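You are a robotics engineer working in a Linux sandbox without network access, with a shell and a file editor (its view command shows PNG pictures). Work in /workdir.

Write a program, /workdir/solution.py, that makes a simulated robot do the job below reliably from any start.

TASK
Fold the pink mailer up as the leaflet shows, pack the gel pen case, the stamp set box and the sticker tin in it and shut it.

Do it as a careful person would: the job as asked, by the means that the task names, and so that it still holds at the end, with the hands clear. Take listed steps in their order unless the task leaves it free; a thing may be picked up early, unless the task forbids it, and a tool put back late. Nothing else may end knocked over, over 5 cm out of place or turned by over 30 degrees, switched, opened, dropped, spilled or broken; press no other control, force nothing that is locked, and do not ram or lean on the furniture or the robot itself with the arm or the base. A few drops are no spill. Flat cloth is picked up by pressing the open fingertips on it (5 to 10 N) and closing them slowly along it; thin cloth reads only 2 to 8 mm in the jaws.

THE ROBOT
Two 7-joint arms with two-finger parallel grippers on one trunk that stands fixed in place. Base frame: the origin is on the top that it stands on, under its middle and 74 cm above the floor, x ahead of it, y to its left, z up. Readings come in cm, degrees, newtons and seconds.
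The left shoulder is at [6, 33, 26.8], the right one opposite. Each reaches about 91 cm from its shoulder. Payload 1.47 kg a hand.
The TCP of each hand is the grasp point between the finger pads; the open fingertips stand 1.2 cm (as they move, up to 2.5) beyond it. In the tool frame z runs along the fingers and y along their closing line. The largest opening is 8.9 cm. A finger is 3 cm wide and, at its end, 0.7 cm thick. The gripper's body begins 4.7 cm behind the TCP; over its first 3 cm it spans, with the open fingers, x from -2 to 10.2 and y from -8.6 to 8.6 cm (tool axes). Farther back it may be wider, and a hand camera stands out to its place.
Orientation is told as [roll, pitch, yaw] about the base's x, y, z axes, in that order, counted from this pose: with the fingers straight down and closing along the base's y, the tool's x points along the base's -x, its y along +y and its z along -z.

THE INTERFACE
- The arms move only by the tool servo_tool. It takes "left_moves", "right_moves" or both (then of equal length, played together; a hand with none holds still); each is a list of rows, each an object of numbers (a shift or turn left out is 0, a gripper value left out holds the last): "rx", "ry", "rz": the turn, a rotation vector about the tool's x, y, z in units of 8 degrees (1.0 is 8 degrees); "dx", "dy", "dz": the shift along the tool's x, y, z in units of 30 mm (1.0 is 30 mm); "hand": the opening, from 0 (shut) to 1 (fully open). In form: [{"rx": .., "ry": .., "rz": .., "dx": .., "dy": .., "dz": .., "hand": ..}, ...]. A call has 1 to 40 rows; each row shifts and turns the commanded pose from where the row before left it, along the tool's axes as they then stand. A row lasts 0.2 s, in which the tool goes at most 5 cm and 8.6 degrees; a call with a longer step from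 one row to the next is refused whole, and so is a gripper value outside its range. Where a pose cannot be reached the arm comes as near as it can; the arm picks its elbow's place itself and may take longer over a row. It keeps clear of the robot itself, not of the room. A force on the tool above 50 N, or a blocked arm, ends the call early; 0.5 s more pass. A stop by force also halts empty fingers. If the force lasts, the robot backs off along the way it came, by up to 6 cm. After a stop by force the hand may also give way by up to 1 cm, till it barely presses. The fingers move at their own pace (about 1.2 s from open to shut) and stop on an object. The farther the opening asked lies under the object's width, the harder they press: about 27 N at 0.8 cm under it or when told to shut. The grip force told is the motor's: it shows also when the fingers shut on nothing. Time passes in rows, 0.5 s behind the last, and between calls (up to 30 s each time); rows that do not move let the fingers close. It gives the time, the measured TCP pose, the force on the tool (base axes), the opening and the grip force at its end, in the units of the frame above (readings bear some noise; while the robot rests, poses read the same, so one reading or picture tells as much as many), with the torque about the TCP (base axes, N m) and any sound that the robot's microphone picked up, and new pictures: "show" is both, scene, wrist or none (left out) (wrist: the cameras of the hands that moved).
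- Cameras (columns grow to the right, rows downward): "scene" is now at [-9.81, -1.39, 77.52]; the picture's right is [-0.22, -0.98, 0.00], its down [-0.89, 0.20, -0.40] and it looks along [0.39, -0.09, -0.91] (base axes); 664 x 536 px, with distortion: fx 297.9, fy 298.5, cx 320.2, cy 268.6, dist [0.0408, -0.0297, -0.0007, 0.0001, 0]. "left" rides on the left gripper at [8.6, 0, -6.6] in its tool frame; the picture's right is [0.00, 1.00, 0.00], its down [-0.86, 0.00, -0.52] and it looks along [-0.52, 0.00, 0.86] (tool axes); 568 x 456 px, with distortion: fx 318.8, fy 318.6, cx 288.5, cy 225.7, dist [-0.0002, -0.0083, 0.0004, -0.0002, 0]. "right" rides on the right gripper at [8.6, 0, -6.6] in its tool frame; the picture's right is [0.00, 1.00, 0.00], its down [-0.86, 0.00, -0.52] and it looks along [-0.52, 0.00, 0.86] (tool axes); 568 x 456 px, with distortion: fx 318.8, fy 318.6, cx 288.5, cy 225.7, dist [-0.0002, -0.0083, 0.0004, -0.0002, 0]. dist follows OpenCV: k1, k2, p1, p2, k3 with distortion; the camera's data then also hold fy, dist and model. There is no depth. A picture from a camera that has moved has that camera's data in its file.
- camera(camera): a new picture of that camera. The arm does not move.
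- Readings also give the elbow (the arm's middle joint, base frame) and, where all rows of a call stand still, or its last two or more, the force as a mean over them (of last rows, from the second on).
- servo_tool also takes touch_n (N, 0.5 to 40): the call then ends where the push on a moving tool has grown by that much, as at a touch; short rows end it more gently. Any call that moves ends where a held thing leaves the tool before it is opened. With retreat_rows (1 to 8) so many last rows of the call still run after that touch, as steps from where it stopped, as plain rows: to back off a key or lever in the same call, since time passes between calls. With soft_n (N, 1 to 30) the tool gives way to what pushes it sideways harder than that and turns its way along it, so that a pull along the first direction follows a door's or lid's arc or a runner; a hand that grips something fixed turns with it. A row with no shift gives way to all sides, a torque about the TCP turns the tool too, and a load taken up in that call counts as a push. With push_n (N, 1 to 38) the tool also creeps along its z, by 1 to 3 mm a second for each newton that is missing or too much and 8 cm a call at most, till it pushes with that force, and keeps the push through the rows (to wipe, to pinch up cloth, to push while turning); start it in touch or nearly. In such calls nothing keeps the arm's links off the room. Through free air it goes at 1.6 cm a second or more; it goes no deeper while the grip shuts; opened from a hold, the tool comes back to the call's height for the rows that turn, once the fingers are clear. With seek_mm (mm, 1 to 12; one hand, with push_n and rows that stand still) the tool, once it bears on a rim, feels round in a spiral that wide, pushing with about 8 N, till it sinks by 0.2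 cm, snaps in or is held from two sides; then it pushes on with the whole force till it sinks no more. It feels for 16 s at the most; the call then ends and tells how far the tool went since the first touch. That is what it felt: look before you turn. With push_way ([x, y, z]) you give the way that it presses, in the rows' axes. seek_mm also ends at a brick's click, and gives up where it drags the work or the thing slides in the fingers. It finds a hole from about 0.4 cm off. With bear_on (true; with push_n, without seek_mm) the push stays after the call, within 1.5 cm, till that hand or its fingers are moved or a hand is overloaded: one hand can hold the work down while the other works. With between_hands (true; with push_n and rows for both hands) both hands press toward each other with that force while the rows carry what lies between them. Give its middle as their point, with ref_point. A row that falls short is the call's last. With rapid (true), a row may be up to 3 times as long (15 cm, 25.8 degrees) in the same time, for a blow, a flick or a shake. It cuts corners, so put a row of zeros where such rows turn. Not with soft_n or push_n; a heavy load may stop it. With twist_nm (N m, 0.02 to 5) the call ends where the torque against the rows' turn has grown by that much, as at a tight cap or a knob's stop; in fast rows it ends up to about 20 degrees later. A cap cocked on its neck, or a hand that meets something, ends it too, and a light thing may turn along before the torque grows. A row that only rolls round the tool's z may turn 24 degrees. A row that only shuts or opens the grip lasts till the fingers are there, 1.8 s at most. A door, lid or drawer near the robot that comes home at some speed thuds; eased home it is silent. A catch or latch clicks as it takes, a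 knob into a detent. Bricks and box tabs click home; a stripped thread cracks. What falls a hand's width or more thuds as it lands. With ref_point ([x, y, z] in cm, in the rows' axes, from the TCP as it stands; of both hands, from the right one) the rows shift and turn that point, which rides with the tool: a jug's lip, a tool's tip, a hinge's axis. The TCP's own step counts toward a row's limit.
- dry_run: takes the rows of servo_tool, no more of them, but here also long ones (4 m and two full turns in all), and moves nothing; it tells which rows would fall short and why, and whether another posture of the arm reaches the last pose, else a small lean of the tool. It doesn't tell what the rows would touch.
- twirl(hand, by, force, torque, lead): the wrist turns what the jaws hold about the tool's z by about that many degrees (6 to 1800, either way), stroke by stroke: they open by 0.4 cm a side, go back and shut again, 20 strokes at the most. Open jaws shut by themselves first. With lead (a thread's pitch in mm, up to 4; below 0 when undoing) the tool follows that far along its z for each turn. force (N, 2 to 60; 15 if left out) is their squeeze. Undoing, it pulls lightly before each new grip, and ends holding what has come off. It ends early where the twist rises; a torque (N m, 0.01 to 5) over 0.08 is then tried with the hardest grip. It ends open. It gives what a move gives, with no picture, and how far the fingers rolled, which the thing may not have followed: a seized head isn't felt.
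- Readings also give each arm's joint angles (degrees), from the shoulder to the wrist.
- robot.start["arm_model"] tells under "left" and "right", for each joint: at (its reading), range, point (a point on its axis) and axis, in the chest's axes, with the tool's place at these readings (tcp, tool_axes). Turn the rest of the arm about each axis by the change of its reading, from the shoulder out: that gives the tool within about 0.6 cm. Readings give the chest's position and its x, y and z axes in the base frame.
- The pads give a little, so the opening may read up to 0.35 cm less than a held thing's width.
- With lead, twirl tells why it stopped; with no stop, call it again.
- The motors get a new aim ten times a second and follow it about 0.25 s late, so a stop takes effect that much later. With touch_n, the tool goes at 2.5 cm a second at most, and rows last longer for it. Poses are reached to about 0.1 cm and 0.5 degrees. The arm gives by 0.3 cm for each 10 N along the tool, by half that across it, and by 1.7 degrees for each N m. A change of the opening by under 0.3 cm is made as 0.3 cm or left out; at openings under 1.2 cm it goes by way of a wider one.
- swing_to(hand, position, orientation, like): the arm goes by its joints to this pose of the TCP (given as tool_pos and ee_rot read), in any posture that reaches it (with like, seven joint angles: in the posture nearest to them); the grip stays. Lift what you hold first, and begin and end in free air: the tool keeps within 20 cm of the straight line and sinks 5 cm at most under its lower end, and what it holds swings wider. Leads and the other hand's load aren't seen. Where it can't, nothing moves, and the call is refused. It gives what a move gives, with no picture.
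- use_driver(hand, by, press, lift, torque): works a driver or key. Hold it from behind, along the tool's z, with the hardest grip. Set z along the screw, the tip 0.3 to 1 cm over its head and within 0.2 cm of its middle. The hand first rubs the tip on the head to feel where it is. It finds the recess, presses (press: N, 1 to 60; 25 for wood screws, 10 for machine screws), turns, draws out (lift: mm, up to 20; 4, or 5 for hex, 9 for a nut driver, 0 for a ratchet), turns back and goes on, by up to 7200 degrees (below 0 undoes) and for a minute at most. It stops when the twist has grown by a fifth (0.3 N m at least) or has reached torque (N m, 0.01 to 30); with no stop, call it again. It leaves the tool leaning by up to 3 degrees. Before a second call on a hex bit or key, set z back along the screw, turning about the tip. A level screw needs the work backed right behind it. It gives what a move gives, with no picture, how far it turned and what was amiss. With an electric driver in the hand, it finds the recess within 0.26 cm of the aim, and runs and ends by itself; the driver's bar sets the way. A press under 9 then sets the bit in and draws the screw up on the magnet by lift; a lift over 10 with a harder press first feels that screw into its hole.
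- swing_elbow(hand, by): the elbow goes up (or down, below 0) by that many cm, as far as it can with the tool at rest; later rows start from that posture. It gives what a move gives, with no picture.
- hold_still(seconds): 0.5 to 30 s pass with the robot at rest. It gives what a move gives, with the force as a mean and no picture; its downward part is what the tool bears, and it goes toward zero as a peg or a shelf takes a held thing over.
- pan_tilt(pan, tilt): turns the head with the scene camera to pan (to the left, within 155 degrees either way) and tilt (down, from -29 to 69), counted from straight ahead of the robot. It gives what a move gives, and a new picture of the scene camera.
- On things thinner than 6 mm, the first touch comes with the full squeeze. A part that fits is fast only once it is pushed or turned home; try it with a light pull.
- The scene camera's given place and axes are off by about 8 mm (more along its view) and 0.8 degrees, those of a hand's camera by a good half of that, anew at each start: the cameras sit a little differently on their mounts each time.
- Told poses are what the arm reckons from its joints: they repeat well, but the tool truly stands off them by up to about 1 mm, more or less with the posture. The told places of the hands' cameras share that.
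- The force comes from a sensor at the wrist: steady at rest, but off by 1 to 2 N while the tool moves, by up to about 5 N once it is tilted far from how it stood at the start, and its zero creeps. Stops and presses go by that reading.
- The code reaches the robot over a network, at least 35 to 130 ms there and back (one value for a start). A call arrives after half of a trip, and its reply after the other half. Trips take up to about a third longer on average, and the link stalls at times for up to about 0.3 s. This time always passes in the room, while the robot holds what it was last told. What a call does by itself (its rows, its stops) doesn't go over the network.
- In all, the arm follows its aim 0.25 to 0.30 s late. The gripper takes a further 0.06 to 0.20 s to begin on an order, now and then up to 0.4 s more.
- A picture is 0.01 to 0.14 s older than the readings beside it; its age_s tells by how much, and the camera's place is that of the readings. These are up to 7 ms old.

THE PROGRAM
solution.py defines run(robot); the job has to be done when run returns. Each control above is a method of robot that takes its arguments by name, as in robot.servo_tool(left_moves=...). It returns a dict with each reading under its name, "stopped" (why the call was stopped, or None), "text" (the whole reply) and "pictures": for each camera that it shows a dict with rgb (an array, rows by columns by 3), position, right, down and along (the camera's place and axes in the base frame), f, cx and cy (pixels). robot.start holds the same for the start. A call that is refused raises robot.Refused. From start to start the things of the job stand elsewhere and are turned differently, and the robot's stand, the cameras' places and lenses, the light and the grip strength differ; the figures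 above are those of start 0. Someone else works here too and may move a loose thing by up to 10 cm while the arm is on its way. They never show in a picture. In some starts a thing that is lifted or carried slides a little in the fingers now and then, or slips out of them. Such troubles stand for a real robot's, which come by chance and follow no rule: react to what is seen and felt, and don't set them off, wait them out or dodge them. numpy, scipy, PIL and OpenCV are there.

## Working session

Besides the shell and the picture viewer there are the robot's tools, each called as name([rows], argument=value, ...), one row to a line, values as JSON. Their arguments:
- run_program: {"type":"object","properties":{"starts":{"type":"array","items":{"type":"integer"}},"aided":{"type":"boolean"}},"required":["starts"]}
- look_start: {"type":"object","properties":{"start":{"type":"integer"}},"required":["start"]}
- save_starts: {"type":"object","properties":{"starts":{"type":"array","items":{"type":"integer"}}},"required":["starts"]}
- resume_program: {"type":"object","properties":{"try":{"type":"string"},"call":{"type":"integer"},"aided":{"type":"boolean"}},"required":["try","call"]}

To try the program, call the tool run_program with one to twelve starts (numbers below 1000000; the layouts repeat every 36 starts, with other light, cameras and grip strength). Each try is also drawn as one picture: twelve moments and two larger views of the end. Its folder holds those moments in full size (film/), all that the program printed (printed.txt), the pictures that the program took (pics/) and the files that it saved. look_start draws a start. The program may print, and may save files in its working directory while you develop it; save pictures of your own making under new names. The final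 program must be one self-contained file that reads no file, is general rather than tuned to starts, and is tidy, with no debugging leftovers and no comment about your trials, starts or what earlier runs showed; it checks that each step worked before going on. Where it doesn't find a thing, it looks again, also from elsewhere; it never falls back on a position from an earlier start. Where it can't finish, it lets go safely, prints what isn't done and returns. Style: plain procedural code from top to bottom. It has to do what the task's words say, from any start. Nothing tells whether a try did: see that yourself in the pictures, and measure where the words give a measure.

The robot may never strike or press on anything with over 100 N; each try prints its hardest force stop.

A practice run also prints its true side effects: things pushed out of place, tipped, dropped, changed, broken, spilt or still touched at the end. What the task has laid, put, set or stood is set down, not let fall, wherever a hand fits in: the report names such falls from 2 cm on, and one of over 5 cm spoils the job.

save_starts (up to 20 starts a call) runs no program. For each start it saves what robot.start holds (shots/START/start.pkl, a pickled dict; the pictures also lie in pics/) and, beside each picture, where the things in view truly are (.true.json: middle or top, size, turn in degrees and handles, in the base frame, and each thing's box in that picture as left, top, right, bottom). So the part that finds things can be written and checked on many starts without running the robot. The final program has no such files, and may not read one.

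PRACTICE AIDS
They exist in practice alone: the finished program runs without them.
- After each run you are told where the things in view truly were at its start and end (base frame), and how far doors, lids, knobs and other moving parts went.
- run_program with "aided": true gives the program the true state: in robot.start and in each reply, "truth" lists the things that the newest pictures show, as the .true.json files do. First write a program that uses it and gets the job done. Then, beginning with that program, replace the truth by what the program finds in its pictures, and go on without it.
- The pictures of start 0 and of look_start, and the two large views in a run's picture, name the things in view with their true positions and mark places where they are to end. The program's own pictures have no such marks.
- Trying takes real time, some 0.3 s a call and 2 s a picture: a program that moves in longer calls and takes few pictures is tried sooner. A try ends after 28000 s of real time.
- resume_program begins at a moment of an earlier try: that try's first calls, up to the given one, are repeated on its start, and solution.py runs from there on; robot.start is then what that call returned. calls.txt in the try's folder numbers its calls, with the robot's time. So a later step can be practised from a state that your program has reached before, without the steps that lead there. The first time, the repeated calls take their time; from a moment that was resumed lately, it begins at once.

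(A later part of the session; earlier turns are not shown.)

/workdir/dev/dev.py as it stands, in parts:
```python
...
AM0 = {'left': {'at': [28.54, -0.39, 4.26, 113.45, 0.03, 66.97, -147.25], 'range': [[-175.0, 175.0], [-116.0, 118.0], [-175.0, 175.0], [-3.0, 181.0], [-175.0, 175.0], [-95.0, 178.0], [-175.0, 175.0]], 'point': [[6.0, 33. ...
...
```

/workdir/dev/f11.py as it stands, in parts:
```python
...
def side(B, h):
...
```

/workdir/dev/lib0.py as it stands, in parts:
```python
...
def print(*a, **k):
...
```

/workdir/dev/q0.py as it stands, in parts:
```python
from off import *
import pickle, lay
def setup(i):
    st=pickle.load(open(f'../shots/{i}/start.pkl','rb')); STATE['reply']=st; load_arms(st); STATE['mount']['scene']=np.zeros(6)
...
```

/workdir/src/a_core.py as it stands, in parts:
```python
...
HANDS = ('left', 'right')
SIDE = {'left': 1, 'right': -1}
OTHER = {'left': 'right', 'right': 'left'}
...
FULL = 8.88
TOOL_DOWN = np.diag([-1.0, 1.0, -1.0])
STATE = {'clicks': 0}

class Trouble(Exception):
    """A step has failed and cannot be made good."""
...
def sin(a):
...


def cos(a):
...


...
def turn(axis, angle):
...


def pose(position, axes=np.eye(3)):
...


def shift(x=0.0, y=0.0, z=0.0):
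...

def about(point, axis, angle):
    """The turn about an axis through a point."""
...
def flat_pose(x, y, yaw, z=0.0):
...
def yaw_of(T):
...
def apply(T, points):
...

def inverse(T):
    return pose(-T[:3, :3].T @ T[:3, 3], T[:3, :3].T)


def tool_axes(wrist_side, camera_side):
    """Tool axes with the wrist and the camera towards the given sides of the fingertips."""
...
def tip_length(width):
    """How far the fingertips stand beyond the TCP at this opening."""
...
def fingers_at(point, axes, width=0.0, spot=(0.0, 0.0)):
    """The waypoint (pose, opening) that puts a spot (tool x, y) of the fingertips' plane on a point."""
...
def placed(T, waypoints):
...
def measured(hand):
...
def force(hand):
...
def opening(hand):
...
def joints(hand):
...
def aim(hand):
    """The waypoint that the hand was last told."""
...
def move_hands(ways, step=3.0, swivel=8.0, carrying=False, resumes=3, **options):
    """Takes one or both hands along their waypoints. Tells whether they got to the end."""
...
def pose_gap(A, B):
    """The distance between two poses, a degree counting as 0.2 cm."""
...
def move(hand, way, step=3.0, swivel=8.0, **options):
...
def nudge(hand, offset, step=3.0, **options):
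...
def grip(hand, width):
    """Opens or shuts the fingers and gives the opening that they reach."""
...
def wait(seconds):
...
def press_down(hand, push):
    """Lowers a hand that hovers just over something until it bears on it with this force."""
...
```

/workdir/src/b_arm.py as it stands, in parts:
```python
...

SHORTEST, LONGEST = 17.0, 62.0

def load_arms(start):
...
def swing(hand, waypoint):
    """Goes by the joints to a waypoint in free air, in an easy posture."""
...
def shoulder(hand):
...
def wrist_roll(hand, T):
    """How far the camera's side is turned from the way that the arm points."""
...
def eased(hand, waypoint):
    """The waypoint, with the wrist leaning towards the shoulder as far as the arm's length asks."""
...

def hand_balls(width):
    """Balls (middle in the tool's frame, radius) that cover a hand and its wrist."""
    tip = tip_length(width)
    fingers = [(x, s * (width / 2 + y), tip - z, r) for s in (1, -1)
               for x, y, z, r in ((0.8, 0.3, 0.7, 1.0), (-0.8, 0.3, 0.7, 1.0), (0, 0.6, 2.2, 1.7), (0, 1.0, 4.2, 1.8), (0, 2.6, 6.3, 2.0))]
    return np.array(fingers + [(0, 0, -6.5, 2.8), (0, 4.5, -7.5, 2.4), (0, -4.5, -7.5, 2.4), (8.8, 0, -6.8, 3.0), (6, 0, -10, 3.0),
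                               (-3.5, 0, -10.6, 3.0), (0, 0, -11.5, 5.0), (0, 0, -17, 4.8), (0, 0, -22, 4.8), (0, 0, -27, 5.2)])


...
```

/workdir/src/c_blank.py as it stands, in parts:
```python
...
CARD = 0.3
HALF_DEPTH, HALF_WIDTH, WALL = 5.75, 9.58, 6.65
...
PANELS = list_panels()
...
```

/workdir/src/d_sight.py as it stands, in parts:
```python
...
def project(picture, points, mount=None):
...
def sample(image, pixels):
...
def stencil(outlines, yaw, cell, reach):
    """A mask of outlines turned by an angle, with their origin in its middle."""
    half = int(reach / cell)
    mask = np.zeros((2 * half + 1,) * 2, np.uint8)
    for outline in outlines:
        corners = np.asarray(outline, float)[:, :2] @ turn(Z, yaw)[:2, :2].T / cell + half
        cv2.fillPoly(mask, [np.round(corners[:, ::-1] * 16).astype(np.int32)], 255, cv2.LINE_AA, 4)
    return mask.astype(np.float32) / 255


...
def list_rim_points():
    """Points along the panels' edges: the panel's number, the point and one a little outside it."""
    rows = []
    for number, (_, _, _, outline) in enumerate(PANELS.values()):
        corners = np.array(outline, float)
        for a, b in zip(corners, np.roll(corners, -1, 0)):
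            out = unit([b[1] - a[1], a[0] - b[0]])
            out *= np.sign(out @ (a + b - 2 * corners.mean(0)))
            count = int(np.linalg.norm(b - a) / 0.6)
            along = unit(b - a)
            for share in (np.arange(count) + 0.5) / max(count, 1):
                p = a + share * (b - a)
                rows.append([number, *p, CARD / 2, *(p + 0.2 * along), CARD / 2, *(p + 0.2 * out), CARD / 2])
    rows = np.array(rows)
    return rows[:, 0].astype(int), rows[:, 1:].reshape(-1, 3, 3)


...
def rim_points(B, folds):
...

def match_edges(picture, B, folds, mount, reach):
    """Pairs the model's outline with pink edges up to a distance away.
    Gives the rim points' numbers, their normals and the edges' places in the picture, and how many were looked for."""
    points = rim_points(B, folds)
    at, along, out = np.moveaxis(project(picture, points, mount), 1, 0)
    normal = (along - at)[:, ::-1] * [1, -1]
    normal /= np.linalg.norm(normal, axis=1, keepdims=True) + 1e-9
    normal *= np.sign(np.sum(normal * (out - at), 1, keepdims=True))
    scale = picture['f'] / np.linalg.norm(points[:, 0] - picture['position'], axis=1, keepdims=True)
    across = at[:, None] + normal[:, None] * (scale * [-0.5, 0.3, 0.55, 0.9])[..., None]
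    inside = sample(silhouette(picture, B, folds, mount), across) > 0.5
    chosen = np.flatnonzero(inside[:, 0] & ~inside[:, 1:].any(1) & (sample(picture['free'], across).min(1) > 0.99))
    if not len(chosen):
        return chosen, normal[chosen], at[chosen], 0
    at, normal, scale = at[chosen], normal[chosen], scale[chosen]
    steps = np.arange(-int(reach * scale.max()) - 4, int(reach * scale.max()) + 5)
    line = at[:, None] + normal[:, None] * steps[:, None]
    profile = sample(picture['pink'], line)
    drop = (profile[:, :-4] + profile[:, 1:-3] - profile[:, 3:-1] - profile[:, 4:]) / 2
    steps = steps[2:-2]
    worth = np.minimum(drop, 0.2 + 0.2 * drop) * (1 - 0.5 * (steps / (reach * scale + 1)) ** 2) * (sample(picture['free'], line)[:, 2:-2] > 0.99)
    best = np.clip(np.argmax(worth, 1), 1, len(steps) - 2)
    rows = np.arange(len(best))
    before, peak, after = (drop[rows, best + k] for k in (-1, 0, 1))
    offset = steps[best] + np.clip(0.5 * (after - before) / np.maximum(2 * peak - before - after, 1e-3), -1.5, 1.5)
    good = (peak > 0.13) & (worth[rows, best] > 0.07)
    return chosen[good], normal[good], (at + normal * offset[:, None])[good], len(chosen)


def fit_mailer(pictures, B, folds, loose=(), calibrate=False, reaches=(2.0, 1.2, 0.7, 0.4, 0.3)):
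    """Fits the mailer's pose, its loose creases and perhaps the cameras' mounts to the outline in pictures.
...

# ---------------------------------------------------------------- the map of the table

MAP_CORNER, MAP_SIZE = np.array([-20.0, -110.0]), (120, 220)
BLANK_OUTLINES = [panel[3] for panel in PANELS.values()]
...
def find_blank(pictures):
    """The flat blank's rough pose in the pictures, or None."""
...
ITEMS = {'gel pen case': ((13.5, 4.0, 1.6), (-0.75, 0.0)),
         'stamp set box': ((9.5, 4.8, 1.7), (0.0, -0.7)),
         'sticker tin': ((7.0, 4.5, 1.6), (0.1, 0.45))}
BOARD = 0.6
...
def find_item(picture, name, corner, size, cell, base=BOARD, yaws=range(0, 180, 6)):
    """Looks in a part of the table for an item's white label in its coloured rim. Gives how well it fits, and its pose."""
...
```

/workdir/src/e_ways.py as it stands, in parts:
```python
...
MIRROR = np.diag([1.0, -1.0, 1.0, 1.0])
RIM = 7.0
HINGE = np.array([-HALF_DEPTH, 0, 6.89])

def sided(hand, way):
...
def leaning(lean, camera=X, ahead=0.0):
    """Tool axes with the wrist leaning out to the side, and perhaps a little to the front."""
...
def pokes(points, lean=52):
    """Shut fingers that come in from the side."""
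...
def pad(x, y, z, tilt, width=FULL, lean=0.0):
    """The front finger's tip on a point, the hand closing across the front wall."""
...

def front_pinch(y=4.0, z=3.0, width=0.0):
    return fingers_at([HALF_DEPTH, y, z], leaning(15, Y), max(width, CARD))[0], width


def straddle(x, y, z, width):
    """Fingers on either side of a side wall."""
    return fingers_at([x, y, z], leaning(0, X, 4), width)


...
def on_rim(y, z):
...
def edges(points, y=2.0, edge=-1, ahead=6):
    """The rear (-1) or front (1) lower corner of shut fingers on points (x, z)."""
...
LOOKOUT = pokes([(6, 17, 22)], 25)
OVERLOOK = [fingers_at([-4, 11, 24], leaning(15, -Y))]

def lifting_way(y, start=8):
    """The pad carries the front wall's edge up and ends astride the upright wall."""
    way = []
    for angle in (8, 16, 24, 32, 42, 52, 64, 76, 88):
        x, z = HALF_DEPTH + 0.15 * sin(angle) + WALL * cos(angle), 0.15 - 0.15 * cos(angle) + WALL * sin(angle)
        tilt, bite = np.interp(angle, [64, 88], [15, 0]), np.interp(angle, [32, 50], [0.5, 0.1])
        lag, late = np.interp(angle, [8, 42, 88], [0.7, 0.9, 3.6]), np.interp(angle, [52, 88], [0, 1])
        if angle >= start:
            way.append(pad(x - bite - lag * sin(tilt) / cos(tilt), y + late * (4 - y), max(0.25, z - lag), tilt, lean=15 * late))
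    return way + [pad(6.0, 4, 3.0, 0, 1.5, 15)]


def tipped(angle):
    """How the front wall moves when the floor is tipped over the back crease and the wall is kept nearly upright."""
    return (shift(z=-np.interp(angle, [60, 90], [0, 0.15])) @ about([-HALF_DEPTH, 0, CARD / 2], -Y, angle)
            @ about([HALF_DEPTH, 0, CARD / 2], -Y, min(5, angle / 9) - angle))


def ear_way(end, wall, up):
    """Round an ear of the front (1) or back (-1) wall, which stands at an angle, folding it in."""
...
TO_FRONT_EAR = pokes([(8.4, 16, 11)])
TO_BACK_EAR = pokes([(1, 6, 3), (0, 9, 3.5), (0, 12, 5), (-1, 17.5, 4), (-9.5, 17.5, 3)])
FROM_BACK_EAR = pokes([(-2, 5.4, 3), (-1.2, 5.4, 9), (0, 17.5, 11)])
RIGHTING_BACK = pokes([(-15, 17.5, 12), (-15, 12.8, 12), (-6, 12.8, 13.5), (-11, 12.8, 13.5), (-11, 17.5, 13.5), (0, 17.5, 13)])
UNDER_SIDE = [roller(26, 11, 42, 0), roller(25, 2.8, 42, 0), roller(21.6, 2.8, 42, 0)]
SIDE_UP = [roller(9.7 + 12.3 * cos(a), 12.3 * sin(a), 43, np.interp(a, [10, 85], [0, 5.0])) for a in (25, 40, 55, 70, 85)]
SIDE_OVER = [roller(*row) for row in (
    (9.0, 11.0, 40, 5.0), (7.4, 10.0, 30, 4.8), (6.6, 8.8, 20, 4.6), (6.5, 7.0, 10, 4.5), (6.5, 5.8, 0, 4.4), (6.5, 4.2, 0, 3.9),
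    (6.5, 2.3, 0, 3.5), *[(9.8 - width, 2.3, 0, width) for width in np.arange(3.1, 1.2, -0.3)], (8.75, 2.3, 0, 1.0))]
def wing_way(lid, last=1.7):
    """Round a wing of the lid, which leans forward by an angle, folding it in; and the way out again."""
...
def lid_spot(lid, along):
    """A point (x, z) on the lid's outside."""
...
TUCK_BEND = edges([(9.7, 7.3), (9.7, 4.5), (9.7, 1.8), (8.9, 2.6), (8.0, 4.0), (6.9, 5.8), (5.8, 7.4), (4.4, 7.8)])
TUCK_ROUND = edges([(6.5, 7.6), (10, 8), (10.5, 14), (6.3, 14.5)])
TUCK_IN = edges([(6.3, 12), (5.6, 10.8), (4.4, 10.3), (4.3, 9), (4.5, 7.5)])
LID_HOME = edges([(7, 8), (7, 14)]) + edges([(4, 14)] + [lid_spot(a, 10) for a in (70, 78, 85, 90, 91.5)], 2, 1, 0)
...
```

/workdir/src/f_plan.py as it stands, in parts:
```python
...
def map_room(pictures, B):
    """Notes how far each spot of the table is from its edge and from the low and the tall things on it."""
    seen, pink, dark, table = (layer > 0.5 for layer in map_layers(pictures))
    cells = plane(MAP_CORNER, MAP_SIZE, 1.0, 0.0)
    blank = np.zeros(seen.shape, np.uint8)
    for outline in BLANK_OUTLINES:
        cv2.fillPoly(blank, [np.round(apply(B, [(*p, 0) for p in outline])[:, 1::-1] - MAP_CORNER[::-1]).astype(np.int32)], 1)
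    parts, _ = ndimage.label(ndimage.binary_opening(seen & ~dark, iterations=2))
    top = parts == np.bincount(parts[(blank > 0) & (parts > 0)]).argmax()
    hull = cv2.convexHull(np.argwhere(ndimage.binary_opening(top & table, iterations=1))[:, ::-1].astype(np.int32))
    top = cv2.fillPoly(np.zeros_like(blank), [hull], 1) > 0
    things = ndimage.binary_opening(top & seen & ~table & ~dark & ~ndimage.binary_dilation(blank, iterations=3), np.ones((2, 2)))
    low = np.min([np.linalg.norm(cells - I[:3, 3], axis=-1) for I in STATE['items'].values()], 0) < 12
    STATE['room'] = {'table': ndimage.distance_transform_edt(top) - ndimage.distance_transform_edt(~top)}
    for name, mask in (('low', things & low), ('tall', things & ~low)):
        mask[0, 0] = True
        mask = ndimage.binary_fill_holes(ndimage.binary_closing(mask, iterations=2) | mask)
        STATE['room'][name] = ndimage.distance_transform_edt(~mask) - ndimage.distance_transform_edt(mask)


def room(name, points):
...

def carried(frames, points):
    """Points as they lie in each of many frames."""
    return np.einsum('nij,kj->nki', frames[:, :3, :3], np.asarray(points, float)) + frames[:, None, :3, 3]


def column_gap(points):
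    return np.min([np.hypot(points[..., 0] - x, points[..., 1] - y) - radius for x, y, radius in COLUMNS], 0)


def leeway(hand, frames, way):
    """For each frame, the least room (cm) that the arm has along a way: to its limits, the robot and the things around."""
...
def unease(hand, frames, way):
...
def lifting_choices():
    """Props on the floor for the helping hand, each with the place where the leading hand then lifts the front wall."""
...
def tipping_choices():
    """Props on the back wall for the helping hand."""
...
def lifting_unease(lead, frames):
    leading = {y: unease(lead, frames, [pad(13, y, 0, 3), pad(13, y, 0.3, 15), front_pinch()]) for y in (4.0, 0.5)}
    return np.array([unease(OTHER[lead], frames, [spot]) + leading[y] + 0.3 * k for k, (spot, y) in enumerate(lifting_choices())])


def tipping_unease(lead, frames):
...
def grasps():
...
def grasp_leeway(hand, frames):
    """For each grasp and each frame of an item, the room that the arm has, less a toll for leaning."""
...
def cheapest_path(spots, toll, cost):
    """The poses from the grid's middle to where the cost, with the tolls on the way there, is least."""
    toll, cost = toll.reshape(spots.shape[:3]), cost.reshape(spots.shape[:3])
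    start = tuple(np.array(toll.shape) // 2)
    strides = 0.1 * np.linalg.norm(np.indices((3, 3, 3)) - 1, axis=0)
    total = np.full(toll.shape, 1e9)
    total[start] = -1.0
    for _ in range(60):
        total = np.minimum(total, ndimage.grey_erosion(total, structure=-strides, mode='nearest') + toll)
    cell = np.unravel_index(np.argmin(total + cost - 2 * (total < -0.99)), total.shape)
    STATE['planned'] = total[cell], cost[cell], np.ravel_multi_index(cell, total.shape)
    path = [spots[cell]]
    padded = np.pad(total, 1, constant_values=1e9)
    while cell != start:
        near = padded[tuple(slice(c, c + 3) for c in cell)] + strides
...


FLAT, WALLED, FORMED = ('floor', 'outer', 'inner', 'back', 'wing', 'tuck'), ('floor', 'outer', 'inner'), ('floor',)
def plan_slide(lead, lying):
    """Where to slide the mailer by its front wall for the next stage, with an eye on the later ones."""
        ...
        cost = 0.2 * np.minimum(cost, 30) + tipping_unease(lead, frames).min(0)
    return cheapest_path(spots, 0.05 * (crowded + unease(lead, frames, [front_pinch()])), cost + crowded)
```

```bash
cd /workdir; python3 - <<'E'
import re
s=open('src/b_arm.py').read()
s=s.replace("SHORTEST, LONGEST = 17.0, 62.0","SHORTEST, LONGEST = 11.5, 62.0")
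s=s.replace("def hand_balls(width):",'''def polar(hand, T, roll):
    """A pose as seen from the shoulder: bearing, distance, height, the camera's roll (near the given one) and the lean."""
    x, y, z = T[:3, 3] - shoulder(hand) * [1, 1, 0]
    bearing = np.degrees(np.arctan2(y, x))
    axis = np.cross(-Z, T[:3, 2])
    lean = axis / np.sinc(np.arccos(np.clip(-T[2, 2], -1, 1)) / np.pi)
    heading = yaw_of(Rotation.from_rotvec(-lean).as_matrix() @ T[:3, :3])
    return np.array([bearing, np.hypot(x, y), z, roll + (heading - bearing - roll + 180) % 360 - 180, *lean[:2]])


def travel(hand, waypoint, height=0.0, step=4.5, carrying=False):
    """Takes a hand round its shoulder to a waypoint, no lower than a height on the way."""
    ends = np.array([polar(hand, aim(hand)[0], joints(hand)[6]), polar(hand, waypoint[0], wrist_roll(hand, waypoint[0]))])
    ends[:, 2] = np.maximum(ends[:, 2], height)
    count = 2 + int(np.max(np.abs(ends[1] - ends[0])[:4] / [12, 12, 12, 30]))
    way = []
    for bearing, distance, z, roll, *lean in np.linspace(*ends, count):
        axes = Rotation.from_rotvec([*lean, 0]).as_matrix() @ turn(Z, bearing + roll + 180) @ TOOL_DOWN
        way.append(eased(hand, (pose(shoulder(hand) * [1, 1, 0] + [distance * cos(bearing), distance * sin(bearing), z], axes), waypoint[1])))
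    if move(hand, way + [waypoint], step, 8.4, carrying=carrying):
        return True
    return not STATE['reply']['stopped'] and swing(hand, way[-1]) and move(hand, [waypoint], step, carrying=carrying)


def hand_balls(width):''')
open('src/b_arm.py','w').write(s)

s=open('src/e_ways.py').read()
a=s.index('def front_pinch'); b=s.index('def straddle')
s=s[:a]+'''def front_pinch(y=4.0, z=3.0, width=0.0, angle=90):
    """Fingers on either side of the front wall, which stands at an angle."""
    T, _ = fingers_at([HALF_DEPTH, y, z], leaning(15, Y), max(width, CARD))
    return about([HALF_DEPTH, 0, CARD / 2], Y, 90 - angle) @ T, width


'''+s[b:]
a=s.index('def lifting_way'); b=s.index('def tipped')
s=s[:a]+'''def lifting_way(y, start=8):
    """The pad carries the front wall's edge up and ends astride the wall."""
    way = []
    for angle in (8, 16, 24, 32, 42, 52, 62, 73):
        x, z = HALF_DEPTH + 0.15 * sin(angle) + WALL * cos(angle), 0.15 - 0.15 * cos(angle) + WALL * sin(angle)
        bite, lag = np.interp(angle, [32, 50], [0.5, 0.1]), np.interp(angle, [8, 42, 73], [0.7, 0.9, 3.4])
        late = np.interp(angle, [42, 73], [0, 1])
        if angle >= start:
            way.append(pad(x - bite - lag * sin(15) / cos(15), y + late * (4 - y), max(0.25, z - lag), 15, lean=15 * late))
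    return way + [pad(6.75, 4, 2.85, 15, 1.5, 15), front_pinch(angle=LIFTED)]


'''+s[b:]
s=s.replace("RIM = 7.0\n","RIM, LIFTED = 7.0, 75\n")
open('src/e_ways.py','w').write(s)

s=open('src/f_plan.py').read()
s=s.replace("pad(13, y, 0.3, 15), front_pinch()]","pad(13, y, 0.3, 15), front_pinch(angle=LIFTED)]")
s=s.replace("    return cheapest_path(spots, 0.05 * (crowded + unease(lead, frames, [front_pinch()])), cost + crowded)",
"""    askew = ((spots[..., 2].ravel() - 5 * SIDE[lead]) / 25) ** 2
    pinch = front_pinch(angle=LIFTED if lying == FLAT else 90)
    return cheapest_path(spots, 0.05 * (crowded + unease(lead, frames, [pinch])), cost + crowded + askew)""")
s=s.replace("""    total[start] = -1.0
""","""    total[start] = 0.0
""").replace("total + cost - 2 * (total < -0.99)","total + cost + 2 * (total > 0)")
open('src/f_plan.py','w').write(s)

s=open('src/d_sight.py').read()
s=s.replace('''def match_edges(picture, B, folds, mount, reach):
    """Pairs the model's outline with pink edges up to a distance away.
    Gives the rim points' numbers, their normals and the edges' places in the picture, and how many were looked for."""
    points = rim_points(B, folds)
''','''def outline(picture, B, folds, mount=None):
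    """The rim points that lie on the model's outline in a picture: their numbers, places, normals and pixels to the cm."""
    points = rim_points(B, folds)
''').replace('''    if not len(chosen):
        return chosen, normal[chosen], at[chosen], 0
    at, normal, scale = at[chosen], normal[chosen], scale[chosen]
''','''    return chosen, at[chosen], normal[chosen], scale[chosen]


def match_edges(picture, B, folds, mount, reach):
    """Pairs the model's outline with pink edges up to a distance away.
    Gives the rim points' numbers, their normals, the edges' places in the picture, and how many were looked for."""
    chosen, at, normal, scale = outline(picture, B, folds, mount)
    if not len(chosen):
        return chosen, normal, at, 0
''').replace("for outline in outlines:\n        corners = np.asarray(outline, float)","for corners in outlines:\n        corners = np.asarray(corners, float)").replace("for number, (_, _, _, outline) in enumerate(PANELS.values()):\n        corners = np.array(outline, float)","for number, panel in enumerate(PANELS.values()):\n        corners = np.array(panel[3], float)")
s=s.replace('''# ---------------------------------------------------------------- the map of the table
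''','''def search_mailer(picture, B, folds):
    """The pose near B at which the mailer's outline best parts pink from the rest of a picture."""
    chosen = outline(picture, B, folds)[0]
    if not len(chosen):
        return B
    points = rim_points(np.eye(4), folds)[chosen]
    frames = np.array([B @ flat_pose(x, y, yaw) for x in np.arange(-12, 13, 1.5) for y in np.arange(-12, 13, 1.5) for yaw in range(-42, 43, 7)])
    inner, outer = (sample(np.minimum(picture['pink'], 0.3), project(picture, carried(frames, points[:, 0] + k * (points[:, 2] - points[:, 0]))))
                    for k in (-5, 5))
    return frames[np.argmax(np.mean(inner - outer, 1))]


# ---------------------------------------------------------------- the map of the table
''')
open('src/d_sight.py','w').write(s)
s=open('src/f_plan.py').read()
a=s.index('def carried'); b=s.index('def column_gap'); fn=s[a:b]; s=s[:a]+s[b:]
s=s.replace("for outline in BLANK_OUTLINES:","for corners in BLANK_OUTLINES:").replace("for p in outline]","for p in corners]")
open('src/f_plan.py','w').write(s)
s=open('src/a_core.py').read(); s=s.replace("def inverse(T):",fn+"def inverse(T):")
s=s.replace("STATE = {'clicks': 0}","STATE = {'clicks': 0, 'mount': {hand: np.zeros(6) for hand in HANDS}, 'folds': {}, 'items': {}}")
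open('src/a_core.py','w').write(s)
E
cat > src/g_steps.py <<'E'
# ---------------------------------------------------------------- finding things

def in_place(hand, way):
    return placed(STATE['box'], sided(hand, way))


def follow(hand, way, step=3.0, swivel=8.0):
    if not move(hand, in_place(hand, way), step, swivel):
        raise Trouble(f'the {hand} hand could not go its way')


def go_to(hand, way, height=0.0):
    """Brings a hand through free air to a waypoint by the mailer."""
    if not travel(hand, eased(hand, in_place(hand, way)[0]), height):
        raise Trouble(f'the {hand} hand could not get to its place')


def raised(waypoint, height):
    return shift(z=height) @ waypoint[0], waypoint[1]


def survey():
    """Looks over the table from above until the blank and the things to pack are found."""
    move_hands({hand: [(aim(hand)[0], 0.0)] for hand in HANDS})
    pictures, fits = [], {name: (0.25, None) for name in ITEMS}
    for x, y, lean in ((38, 36, 15), (46, 36, 38), (38, 16, 15), (30, 58, 15), (52, 20, 30)):
        for hand in HANDS:
            waypoint = sided(hand, [fingers_at([x, y, 45], tool_axes(Z * cos(lean) - X * sin(lean), X))])[0]
            if len(pictures) < 2 and swing(hand, waypoint) or travel(hand, waypoint):
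                pictures.append(take_picture(hand))
                for name in ITEMS:
                    fits[name] = max(fits[name], find_item(pictures[-1], name, MAP_CORNER, MAP_SIZE, 0.4), key=lambda fit: fit[0])
        B = find_blank(pictures) if len(pictures) > 2 else None
        if B is not None and all(I is not None for _, I in fits.values()):
            STATE['items'] = {name: I for name, (_, I) in fits.items()}
            STATE['box'] = fit_mailer(pictures, B, {})[0]
            map_room(pictures, STATE['box'])
            return
    raise Trouble('the blank or one of the things to pack is not to be seen')


def look(hand, loose=(), picture=None):
    """Updates the mailer's pose and its loose creases from a hand's camera. Tells whether it was seen well."""
    picture = picture or take_picture(hand)
    fits = [fit_mailer([picture], STATE['box'], STATE['folds'], loose)]
    if fits[0][3] < 0.75:
        guesses = [STATE['folds']] + [dict(STATE['folds'], **{name: STATE['folds'].get(name, 0) + change}) for name in loose[:1] for change in (-30, -15, 15, 30)]
        fits += [fit_mailer([picture], STATE['box'], folds, loose) for folds in guesses[1:]]
        fits += [fit_mailer([picture], search_mailer(picture, STATE['box'], folds), folds, loose) for folds in guesses[:1]]
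    B, folds, _, share = max(fits, key=lambda fit: fit[3] + 0.1 * (fit is fits[0]))
    STATE['share'] = share
    if share > 0.5:
        STATE['box'], STATE['folds'] = B, folds
    return share > 0.5


def calibrate(lead):
    """Views the flat blank from two sides with each camera, to learn where it lies and how the cameras sit."""
    for _ in range(3):
        pictures, poses = [], []
        for hand in (lead, OTHER[lead]):
            travel(hand, eased(hand, in_place(hand, LOOKOUT)[0]))
        for hand in (lead, OTHER[lead]):
            for way in (OVERLOOK, LOOKOUT):
                if travel(hand, eased(hand, in_place(hand, way)[0])):
                    picture = take_picture(hand)
                    if look(hand, picture=picture):
                        pictures.append(picture)
                        poses.append(STATE['box'])
        if len(poses) > 1 and max(pose_gap(B, poses[-1]) for B in poses) < 2.5:
            B, _, mounts, share = fit_mailer(pictures, STATE['box'], {}, calibrate=True)
            note('calibrated', len(pictures), round(share, 2), {h: m.round(1) for h, m in mounts.items()})
            if share > 0.7:
                STATE['box'], STATE['mount'] = B, mounts
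                return
    raise Trouble('the blank is not to be seen well enough')


# ---------------------------------------------------------------- folding the tray

def set_folds(**angles):
    STATE['folds'].update({name.replace('_', ' '): angle for name, angle in angles.items()})


def feel_down(hand, push, depth):
    """Lowers a hand in small steps, by a depth at most, until it bears on something with this force."""
    zero = force(hand)[2]
    for _ in range(int(depth / 0.12)):
        nudge(hand, -0.12 * Z)
        if force(hand)[2] - zero > push:
            return


def raise_front(lead):
    """One hand pins the floor; the other works a fingertip under the front wall, raises it and pinches it."""
    helper = OTHER[lead]
    spot, y = lifting_choices()[np.argmin(lifting_unease(lead, STATE['box'][None]))]
    before = STATE['box']
    go_to(lead, [pad(13.4, y + 1, 13, 3)])
    go_to(helper, [raised(spot, 8)])
    if not look(lead) or pose_gap(before, STATE['box']) > 2:
        return False
    follow(helper, [raised(spot, 0.4)], 2.0)
    if not press_down(helper, 27) or not look(lead):
        follow(helper, [raised(spot, 8)])
        return False
    follow(lead, [pad(13.0, y, 1.0, 3), pad(12.9, y, 0.25, 3)])
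    feel_down(lead, 2.5, 0.5)
    nudge(lead, STATE['box'][:3, :3] @ X * -1.4, 0.25)
    follow(lead, [pad(HALF_DEPTH + WALL * cos(a) - 1.1, y, WALL * sin(a) - 0.3, 3) for a in (10, 20, 30, 40)])
    follow(lead, [pad(13.5, y, 4, 3), pad(13.5, y, 2, 15), pad(13, y, 0.25, 15)] + lifting_way(y)[:-2])
    follow(lead, lifting_way(y)[-2:], 0.5)
    held = 0.15 < grip(lead, 0) < 0.6
    follow(helper, [raised(spot, 3), raised(spot, 10)])
    if held:
        set_folds(front=LIFTED)
    else:
        grip(lead, 4)
        nudge(lead, 9 * Z)
    return held


def holding(hand, least=0.15):
    if opening(hand) < least:
        raise Trouble(f'the mailer has slipped from the {hand} hand')


def slide(lead, lying):
    """Slides the mailer by its front wall to a good place for the next stage; the other hand goes along above it."""
    helper = OTHER[lead]
    path = plan_slide(lead, lying)
    note('plan', lying[-1], len(path), [np.round([*B[:2, 3], yaw_of(B)]) for B in path[-1:]], STATE['planned'][:2])
    if path:
        go_to(helper, LOOKOUT)
        G = inverse(STATE['box']) @ aim(lead)[0]
        move_hands({lead: [(B @ G, 0.0) for B in path], helper: [eased(helper, placed(B, sided(helper, LOOKOUT))[0]) for B in path]}, 2.2, 6.0)
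        STATE['box'] = measured(lead) @ inverse(G)
        STATE['box'] = flat_pose(*STATE['box'][:2, 3], yaw_of(STATE['box']))
        holding(lead)
    return bool(path)


def check(hand, loose=()):
    """Looks at the mailer from the side, and from above if that shows too little."""
    go_to(hand, LOOKOUT)
    if not look(hand, loose):
        go_to(hand, pokes([(12, 18, 28)], 15))
        if not look(hand, loose):
            raise Trouble('the mailer is not to be seen as it should be')


def raise_back(lead):
    """Tips the floor over the pinned back wall, so far that the crease keeps most of a right angle."""
    helper = OTHER[lead]
    G = sided(lead, [(inverse(STATE['box']) @ aim(lead)[0], 0.0)])[0][0]
    G = about([HALF_DEPTH, 0, CARD / 2], Y, LIFTED - 90) @ G
    follow(lead, [(G, 0.0)], 1.0, 4.0)
    set_folds(front=90)
    check(helper)
    G = sided(lead, [(inverse(STATE['box']) @ aim(lead)[0], 0.0)])[0][0]
    spot = tipping_choices()[np.argmin(tipping_unease(lead, STATE['box'][None]))]
    go_to(helper, [raised(spot, 12)])
    follow(helper, [raised(spot, 3), raised(spot, 0.4)])
    if not press_down(helper, 15):
        raise Trouble('the back wall could not be pinned')
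    follow(lead, [(tipped(a) @ G, 0.0) for a in np.linspace(0, 105, 12)[1:]])
    follow(helper, [(shift(-0.5, 0.5, 1.7) @ spot[0], 0.0), (shift(-4, 15, 20) @ spot[0], 0.0)])
    go_to(helper, pokes([(4, 21, 24)], 25))
    follow(lead, [(tipped(a) @ G, 0.0) for a in (113, 121, 126, 130, 134, 138)])
    wait(10)
    follow(lead, [(tipped(a) @ G, 0.0) for a in np.linspace(138, 0, 15)[1:]])
    holding(lead)
    set_folds(back=67)
    check(helper, ('back',))
    if STATE['folds']['back'] < 55:
        raise Trouble('the back wall does not stay up')


def fold_ears(hand, up):
    """Folds the two ears on one side in, far enough to spring back to a right angle."""
    follow(hand, TO_FRONT_EAR + ear_way(1, 90, 3))
    wait(3)
    follow(hand, TO_BACK_EAR + ear_way(-1, min(STATE['folds']['back'] + 3, 90), up))
    wait(3)
    follow(hand, FROM_BACK_EAR)
    set_folds(**{hand + ' front ear': 92, hand + ' back ear': 92})


def take_ears(hand):
    """Pinches the two folded ears, takes the mailer over from the other hand and presses it down, which rights the back wall."""
    other = OTHER[hand]
    follow(hand, [straddle(0, 9, 10, 4.0), straddle(-0.2, 9, 2.1, 4.0)])
    follow(hand, [straddle(-0.2, 9.1, 2.1, 1.0)], 0.5)
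    grip(hand, 0)
    holding(hand)
    grip(other, 3)
    nudge(other, 8 * Z)
    zero = force(hand)[2]
    for z in np.arange(1.3, -0.7, -0.3):
        follow(hand, [straddle(-0.1, 9.25, z, 0)], 0.3)
        wait(0.5)
        note('  press', round(z, 1), round(force(hand)[2] - zero), round(measured(hand)[2, 3] - tip_length(0), 2))
        if force(hand)[2] - zero > 26:
            break
    wait(3)
    follow(hand, [straddle(-0.1, 9.25, measured(hand)[2, 3] - tip_length(0), 0)], 0.3)
    set_folds(back=87)


def roll_side(hand):
    """Raises a side wall, rolls it over the ears and presses its tabs into the floor, while the other hand holds the far side."""
    other = OTHER[hand]
    G = sided(other, [(inverse(STATE['box']) @ aim(other)[0], 0.0)])[0][0]
    follow(hand, UNDER_SIDE[:1])
    follow(other, [(shift(z=1.5) @ about([0, HALF_WIDTH, 0], -X, 8) @ G, 0.0)], 1.0, 3.0)
    follow(hand, UNDER_SIDE[1:], 2.0)
    follow(other, [(G, 0.0)], 1.0, 3.0)
    follow(hand, SIDE_UP, 2.0)
    clicks = STATE['clicks']
    follow(hand, SIDE_OVER, 1.0)
    width = grip(hand, 0)
    nudge(hand, -0.3 * Z)
    grip(hand, 3)
    follow(hand, [straddle(0.5, 9.25, 9, 3), straddle(0.5, 9.2, 8.7, 0)])
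    grip(hand, 0)
    follow(hand, [straddle(0.5, 9.2, 7.6, 0)])
    press_down(hand, 22)
    nudge(hand, 2.5 * Z)
    note('side', hand, 'width', width, 'clicks', STATE['clicks'] - clicks)
    set_folds(**{hand + ' outer': 90, hand + ' top': 90, hand + ' inner': 90, hand + ' front ear': 90, hand + ' back ear': 90})


def take_side(hand):
    """Pinches a finished side wall and takes the mailer over from the other hand."""
    other = OTHER[hand]
    follow(hand, [straddle(0.5, 9.25, 9.5, 3.5)])
    grip(hand, 3.5)
    follow(hand, [straddle(0.5, 9.25, 2.3, 3.5)])
    follow(hand, [straddle(0.5, 9.25, 2.3, 1.3)], 0.5)
    grip(hand, 0)
    holding(hand, 0.6)
    grip(other, 3)
    follow(other, [straddle(0, 9.25, 10, 3)])


def bend_lid_back(hand):
    """Leaves the lid leaning back, to make room for a hand in the tray."""
    spots = [apply(about(HINGE, Y, angle), HINGE + [1.7, 3.8, 6.5]) for angle in (0, -15, -30, -45)]
    follow(hand, pokes([(1, 15, 14), (0, 3.8, 13.4)] + spots))
    wait(3)
    follow(hand, pokes([spots[1], (0, 5, 14), (2, 16, 15)]))
    set_folds(lid=-15)


def take_front(hand, y):
    go_to(hand, [front_pinch(y, 10.5, 2.4)])
    grip(hand, 2.4)
    follow(hand, [front_pinch(y, 3, 2.4)])
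    follow(hand, [front_pinch(y)])
    grip(hand, 0)
    holding(hand)


def let_go(hand):
    grip(hand, 2.4)
    nudge(hand, 8 * Z)


def fold_tray(lead):
    helper = OTHER[lead]
    for _ in range(3):
        calibrate(lead)
        if raise_front(lead):
            break
    else:
        raise Trouble('the front wall could not be raised')
    slide(lead, FLAT)
    raise_back(lead)
    if slide(lead, WALLED):
        check(helper, ('back',))
    fold_ears(helper, 1.5)
    follow(helper, RIGHTING_BACK)
    set_folds(back=80)
    check(helper, ('back',))
    take_ears(helper)
    check(lead, ('back',))
    fold_ears(lead, 1.8)
    check(lead, ('back',))
    roll_side(lead)
    take_side(lead)
    check(helper, ('back',))
    roll_side(helper)
    set_folds(back=89)
    bend_lid_back(helper)
    check(helper, ('lid',))
    let_go(lead)
    if plan_slide(lead, FORMED):
        take_front(lead, 4)
        slide(lead, FORMED)
        let_go(lead)


# ---------------------------------------------------------------- packing

CARRY = 30.0


def park(hand):
    bearing = 40 * SIDE[hand]
    out = np.array([cos(bearing), sin(bearing), 0])
    if not travel(hand, fingers_at(shoulder(hand) * [1, 1, 0] + 48 * out + 32 * Z, tool_axes(Z, X)), CARRY):
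        raise Trouble(f'the {hand} hand could not get out of the way')


def spot_item(picture, name, near, base=BOARD, reach=14.0):
    """The pose of an item that lies near a place, or None."""
    margin = reach + 9
    fit, I = find_item(picture, name, near[:2, 3] - margin, (2 * margin,) * 2, 0.3, base)
    if fit < 0.2:
        return None
    fit, I = find_item(picture, name, I[:2, 3] - 10, (20, 20), 0.1, base, yaw_of(I) + np.arange(-6, 7))
    STATE['fit'] = fit
    return I if fit > 0.35 else None


def choose_grasp(I, target):
    """The hand, its grasp on an item and the item's pose at the target that leave the arm the most room."""
    choices = []
    for hand in HANDS:
        taking = grasp_leeway(hand, I[None])[:, 0]
        for flip in (0, 180):
            there = target @ flat_pose(0, 0, flip)
            putting = grasp_leeway(hand, there[None])[:, 0]
            choices += [(min(a, b, 8) + 0.01 * (a + b) - (k >= 2) * 3, hand, G, there) for k, (a, b, G) in enumerate(zip(taking, putting, grasps()))]
    return max(choices, key=lambda choice: choice[0])[1:]


def pack_item(name, level):
    (length, width, height), _ = ITEMS[name]
    I = STATE['items'][name]
    hand, G, _ = choose_grasp(I, STATE['box'] @ flat_pose(0.3, 0, 90, level))
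    note('pack', name, hand)
    park(OTHER[hand])
    at = lambda frame, z, w: fingers_at(apply(frame @ G, [0, 0, 0]) + z * Z, (frame @ G)[:3, :3], w)
    wide = width + 2.2
    if not travel(hand, eased(hand, at(I, 13, wide)), CARRY):
        raise Trouble(f'the {name} is out of reach')
    seen = spot_item(take_picture(hand), name, I)
    if seen is None:
        raise Trouble(f'the {name} is not to be seen')
    I = seen @ flat_pose(0, 0, 180 * (seen[:3, 0] @ I[:3, 0] < 0))
    check_item(name, I)
    move(hand, [at(I, 5, wide), at(I, 0, wide)])
    move(hand, [at(I, 0, width)], 0.5)
    note('grip', grip(hand, 0))
    held = inverse(I) @ aim(hand)[0]
    nudge(hand, 6 * Z, 2.0)
    flips = [STATE['box'] @ flat_pose(0.3, 0, yaw, level) for yaw in (90, -90)]
    there = max(flips, key=lambda F: leeway(hand, F[None], [(held, 0)])[0])
    travel(hand, eased(hand, (shift(z=CARRY - 4) @ there @ held, 0.0)), CARRY, 3.5, carrying=True)
    move(hand, [(shift(z=z) @ there @ held, 0.0) for z in (10, 3)], carrying=True)
    move(hand, [(shift(z=0.25) @ there @ held, 0.0)], 1.0, carrying=True)
    note('put', opening(hand), force(hand).round())
    grip(hand, opening(hand) + 0.8)
    nudge(hand, 16 * Z)
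    picture = take_picture(hand)
    look(hand, ('lid',), picture)
    J = spot_item(picture, name, there, level, 4)
    note('in box', None if J is None else np.round([*(inverse(STATE['box']) @ J)[:2, 3], yaw_of(inverse(STATE['box']) @ J) % 180], 1))
    nudge(hand, 8 * Z)


def pack():
    level = CARD
    for name in ITEMS:
        pack_item(name, level)
        level += ITEMS[name][0][2]


# ---------------------------------------------------------------- shutting

def fold_wing(hand):
    sweep, out = wing_way(STATE['folds']['lid'], 2.0)
    follow(hand, sweep)
    wait(4)
    follow(hand, out)
    set_folds(**{hand + ' wing': 97})


def shut(lead):
    helper = OTHER[lead]
    for hand in HANDS:
        go_to(hand, LOOKOUT, CARRY)
    check(lead, ('lid',))
    take_front(lead, 2)
    check(helper, ('lid',))
    fold_wing(helper)
    check(helper, ('lid', helper + ' wing'))
    go_to(helper, [on_rim(13, 12)])
    grip(helper, FULL)
    follow(helper, [on_rim(9.1, 9), on_rim(9.1, 7.7)])
    press_down(helper, 26)
    let_go(lead)
    check(lead, ('lid',))
    fold_wing(lead)
    check(lead, ('lid', lead + ' wing'))
    start = STATE['folds']['lid']
    behind = lid_spot(start - 12, 9.5)
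    follow(lead, edges([(0, 16.4), behind], 19, 1, 0) + edges([behind], 6, 1, 0))
    follow(lead, edges([lid_spot(a, 9.5) for a in (*np.arange(start, 80, 15), 80, 89)], 6, 1, 0), 2.0)
    wait(6)
    follow(lead, edges([(8.9, 7.2)]) + TUCK_BEND, 1.0)
    wait(2)
    follow(lead, TUCK_ROUND, 2.0)
    follow(lead, TUCK_IN, 1.0)
    follow(lead, LID_HOME[:3])
    follow(lead, LID_HOME[3:], 1.0)
    wait(6)
    nudge(lead, 6 * Z)
    nudge(helper, 6 * Z)
    set_folds(lid=90, tuck=90)
    check(lead, ('lid',))
    go_to(helper, LOOKOUT)


def run(robot):
    begin(robot)
    try:
        survey()
        lead = 'right' if STATE['box'][1, 3] < 0 else 'left'
        fold_tray(lead)
        pack()
        shut(lead)
    except Trouble as why:
        note('TROUBLE', why)
        print('Not done:', why)
E
cd dev; cp dev.py dev0.py; python3 - <<'E'
s=open('dev0.py').read()
am=s[s.index('AM0 ='):s.index('\nimport pickle')]
open('dev.py','w').write('''
import builtins, pickle, time as _time
_log = open('log.txt', 'w')
NCALL = [0]
def note(*a):
    builtins.print(f"[{STATE['reply'].get('time', 0):.0f}s c{NCALL[0]}]", *a, file=_log, flush=True)
class Spy:
    def __init__(s, r): s.r = r; s.Refused = r.Refused; s.start = r.start
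    def __getattr__(s, n):
        f = getattr(s.r, n)
        def g(**k):
            NCALL[0] += 1
            out = f(**k)
            if n == 'camera': STATE['truth'] = out.get('truth', [])
            return out
        return g
def begin(robot):
    STATE['robot'] = Spy(robot); STATE['reply'] = robot.start
    load_arms(robot.start if 'arm_model' in robot.start else {'arm_model': AM0, 'chest position': [0, 0, 26.8], 'chest axes': np.eye(3)})
    STATE['aim'] = {h: (measured(h), 0.0 if opening(h) < 1.5 else opening(h)) for h in HANDS}
def true_folds():
    out = {}
    for t in STATE.get('truth', []):
        if 'now' in t:
            n = t['name'][12:].replace('left', '#').replace('right', 'left').replace('#', 'right')
            for a, b in (('front wall', 'front'), ('back wall', 'back'), ('tuck flap', 'tuck'), ('outer wall', 'outer'), ('inner wall', 'inner'), ('wall top', 'top'), ('lid wing', 'wing')): n = n.replace(a, b)
            out[n] = t['now']
    return out
_short = lambda k: "".join(w[0] for w in k.split()) if " " in k else k
def _off(B, name='pink mailer', turn_=90):
    m = next((t for t in STATE.get('truth', []) if t['name'] == name), None)
    if not m: return '?'
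    c = apply(inverse(B), m['centre']); return f"({c[0]:.1f} {c[1]:.1f} z{m['centre'][2]:.1f} y{(m['yaw']-turn_-yaw_of(B)+90)%180-90:.0f} t{m['tilt']})"
def check_item(name, I): note('item', name, 'fit', round(STATE['fit'], 2), 'true at', _off(I, name, 0))
_take = take_picture
def take_picture(hand):
    p = _take(hand); q = {k: v for k, v in p.items() if k not in ('rgb', 'red', 'blue', 'light', 'pink', 'free')}
    import sys; fr = sys._getframe(1); names = []
    while fr and len(names) < 4: names.append(f'{fr.f_code.co_name}'); fr = fr.f_back
    q.update(png=cv2.imencode('.png', p['rgb'])[1].tobytes(), tag='<'.join(n for n in names if n not in ('look', '_look', 'check')), call=NCALL[0], truth=STATE['truth'], folds=true_folds(), box=STATE.get('box'), guess=dict(STATE['folds']), mount=dict(STATE['mount']))
    with open('shots.pkl', 'ab') as f: pickle.dump(q, f)
    return p
_look = look
def look(hand, loose=(), picture=None):
    before = STATE['box']; ok = _look(hand, loose, picture); d = inverse(before) @ STATE['box']; tf = true_folds()
    note(f"look {hand[0]} {'ok' if ok else 'BAD'} {STATE['share']:.2f} moved({d[0,3]:.1f} {d[1,3]:.1f} {yaw_of(d):.0f})", *[f"{_short(n)}={STATE['folds'].get(n, 0):.0f}" for n in loose], '| true', _off(STATE['box']),
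         *[f'{_short(k)}={v:.0f}' for k, v in tf.items() if k in loose or abs(v - STATE['folds'].get(k, 0)) > 4])
    return ok
def _traced(name):
    f = globals()[name]
    def g(*a, **k):
        note('==', name, *[x for x in a if isinstance(x, str)])
        with open('states.pkl', 'ab') as fh: pickle.dump((NCALL[0], name, {k: v for k, v in STATE.items() if k in ('box', 'folds', 'mount', 'items', 'room', 'aim', 'clicks')}), fh)
        return f(*a, **k)
    globals()[name] = g
for _n in ('raise_front', 'raise_back', 'fold_ears', 'take_ears', 'roll_side', 'take_side', 'bend_lid_back', 'pack', 'shut', 'fold_wing'): _traced(_n)
'''+am)
E
python3 mk.py; (python3 q0.py 0 1 4 6 7 8 10 11 12 13 > /tmp/a.txt & python3 q0.py 14 15 16 17 19 21 23 29 33 34 > /tmp/b.txt; wait); cat /tmp/a.txt /tmp/b.txt
```

```text
 0 ( 29 -28  35) lift r0/1 l44/0 | ( 42 -24  -7) p 1.3 u  0 c  0 |      stay     p 0.0 u  0 c  0 |      stay     p 0.0 u  0 c  0 7s
 1 ( 34 -19  -6) lift r0/0 l0/1 | ( 40 -19  -0) p 0.4 u  0 c  0 |      stay     p 0.0 u  0 c  0 |      stay     p 0.0 u  0 c  0 7s
 4 ( 26 -30   4) lift r0/0 l0/1 | (  2 -43   4) p 2.0 u  2 c  0 | ( 23 -40  -8) p 1.5 u  0 c  0 |      stay     p 0.0 u  0 c  0 7s
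 6 ( 20   9  40) lift l19/0 r7/6 | ( 31   6   4) p 1.0 u  0 c  0 | ( 34  24  -2) p 1.3 u  0 c  0 |      stay     p 0.0 u  1 c  0 7s
 7 ( 37 -55  14) lift r3/10 l1177/0 | ( 42 -48 -10) p 0.8 u  0 c  0 | ( 42 -30 -10) p 1.2 u  0 c  0 |      stay     p 0.0 u  1 c  0 7s
 8 ( 29 -22 -17) lift r0/0 l20/10 | ( 41 -22  -5) p 0.9 u  0 c  0 |      stay     p 0.0 u  0 c  0 |      stay     p 0.0 u  0 c  0 7s
10 ( 25 -18 -34) lift r0/0 l127/8 | ( 37 -12 -10) p 1.1 u  0 c  0 |      stay     p 0.0 u  0 c  0 |      stay     p 0.0 u  0 c  0 7s
11 ( 18 -16 -45) lift r211/0 l156/8 | ( 30  -4  21) p 6.4 u  2 c  2 | ( 25  27  -3) p 2.5 u  0 c  0 |      stay     p 0.0 u  0 c  0 7s
12 ( 26 -23 -34) lift r0/0 l339/8 | ( 41 -20  -4) p 1.3 u  0 c  0 |      stay     p 0.0 u  0 c  0 |      stay     p 0.0 u  0 c  0 7s
13 ( 20 -22  -2) lift r0/0 l96/10 | ( 41 -19  -2) p 1.5 u  0 c  0 |      stay     p 0.0 u  0 c  0 |      stay     p 0.0 u  1 c  0 7s
14 ( 38  20  21) lift l0/0 r90/1 | ( 41  20   3) p 0.4 u  0 c  0 |      stay     p 0.0 u  0 c  0 |      stay     p 0.0 u  0 c  0 7s
15 ( 24 -19 -14) lift r0/0 l192/10 | ( 37 -11  -8) p 1.1 u  0 c  0 |      stay     p 0.0 u  0 c  0 |      stay     p 0.0 u  0 c  0 7s
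16 ( 28 -55  -8) lift r2/4 l1359/0 | ( 39 -54 -20) p 0.8 u  0 c  0 | ( 40 -30 -14) p 1.8 u  0 c  1 | ( 30 -49  -2) p 1.7 u  0 c  0 7s
17 ( 34 -48 -35) lift r0/0 l1512/0 | ( 35 -56 -17) p 0.8 u  1 c  0 | ( 23 -40 -11) p 1.5 u  0 c  0 |      stay     p 0.0 u  0 c  0 7s
19 ( 44 -57  -3) lift r25/9 l1968/0 | ( 50 -48   9) p26.8 u  1 c  3 | ( 50 -25 -15) p 1.8 u  5 c  1 | ( 50  -7 -15) p 1.5 u  6 c  1 7s
21 ( 26 -21 -28) lift r0/0 l282/10 | (  2 -42   2) p 2.4 u  1 c  0 | ( 24 -39  -4) p 1.6 u  0 c  0 |      stay     p 0.0 u 24 c  0 7s
23 ( 23 -31  32) lift r8/10 l27/0 | ( 41 -20  -4) p 1.7 u  0 c  0 |      stay     p 0.0 u  0 c  0 |      stay     p 0.0 u  0 c  0 7s
29 ( 28 -53 -14) lift r1/3 l1320/0 | ( 38 -55 -20) p 0.8 u  0 c  0 | ( 17 -44 -14) p 1.9 u 24 c  4 | ( 22 -41  -8) p 0.4 u  0 c  0 7s
33 ( 25 -24 -36) lift r0/0 l357/8 | ( 42 -23  -6) p 1.3 u  0 c  0 |      stay     p 0.0 u  0 c  0 |      stay     p 0.0 u  0 c  0 7s
34 ( 30 -20 -25) lift r0/0 l179/10 | ( 40 -16  -7) p 0.9 u  0 c  0 |      stay     p 0.0 u  0 c  0 |      stay     p 0.0 u  0 c  0 7s
```

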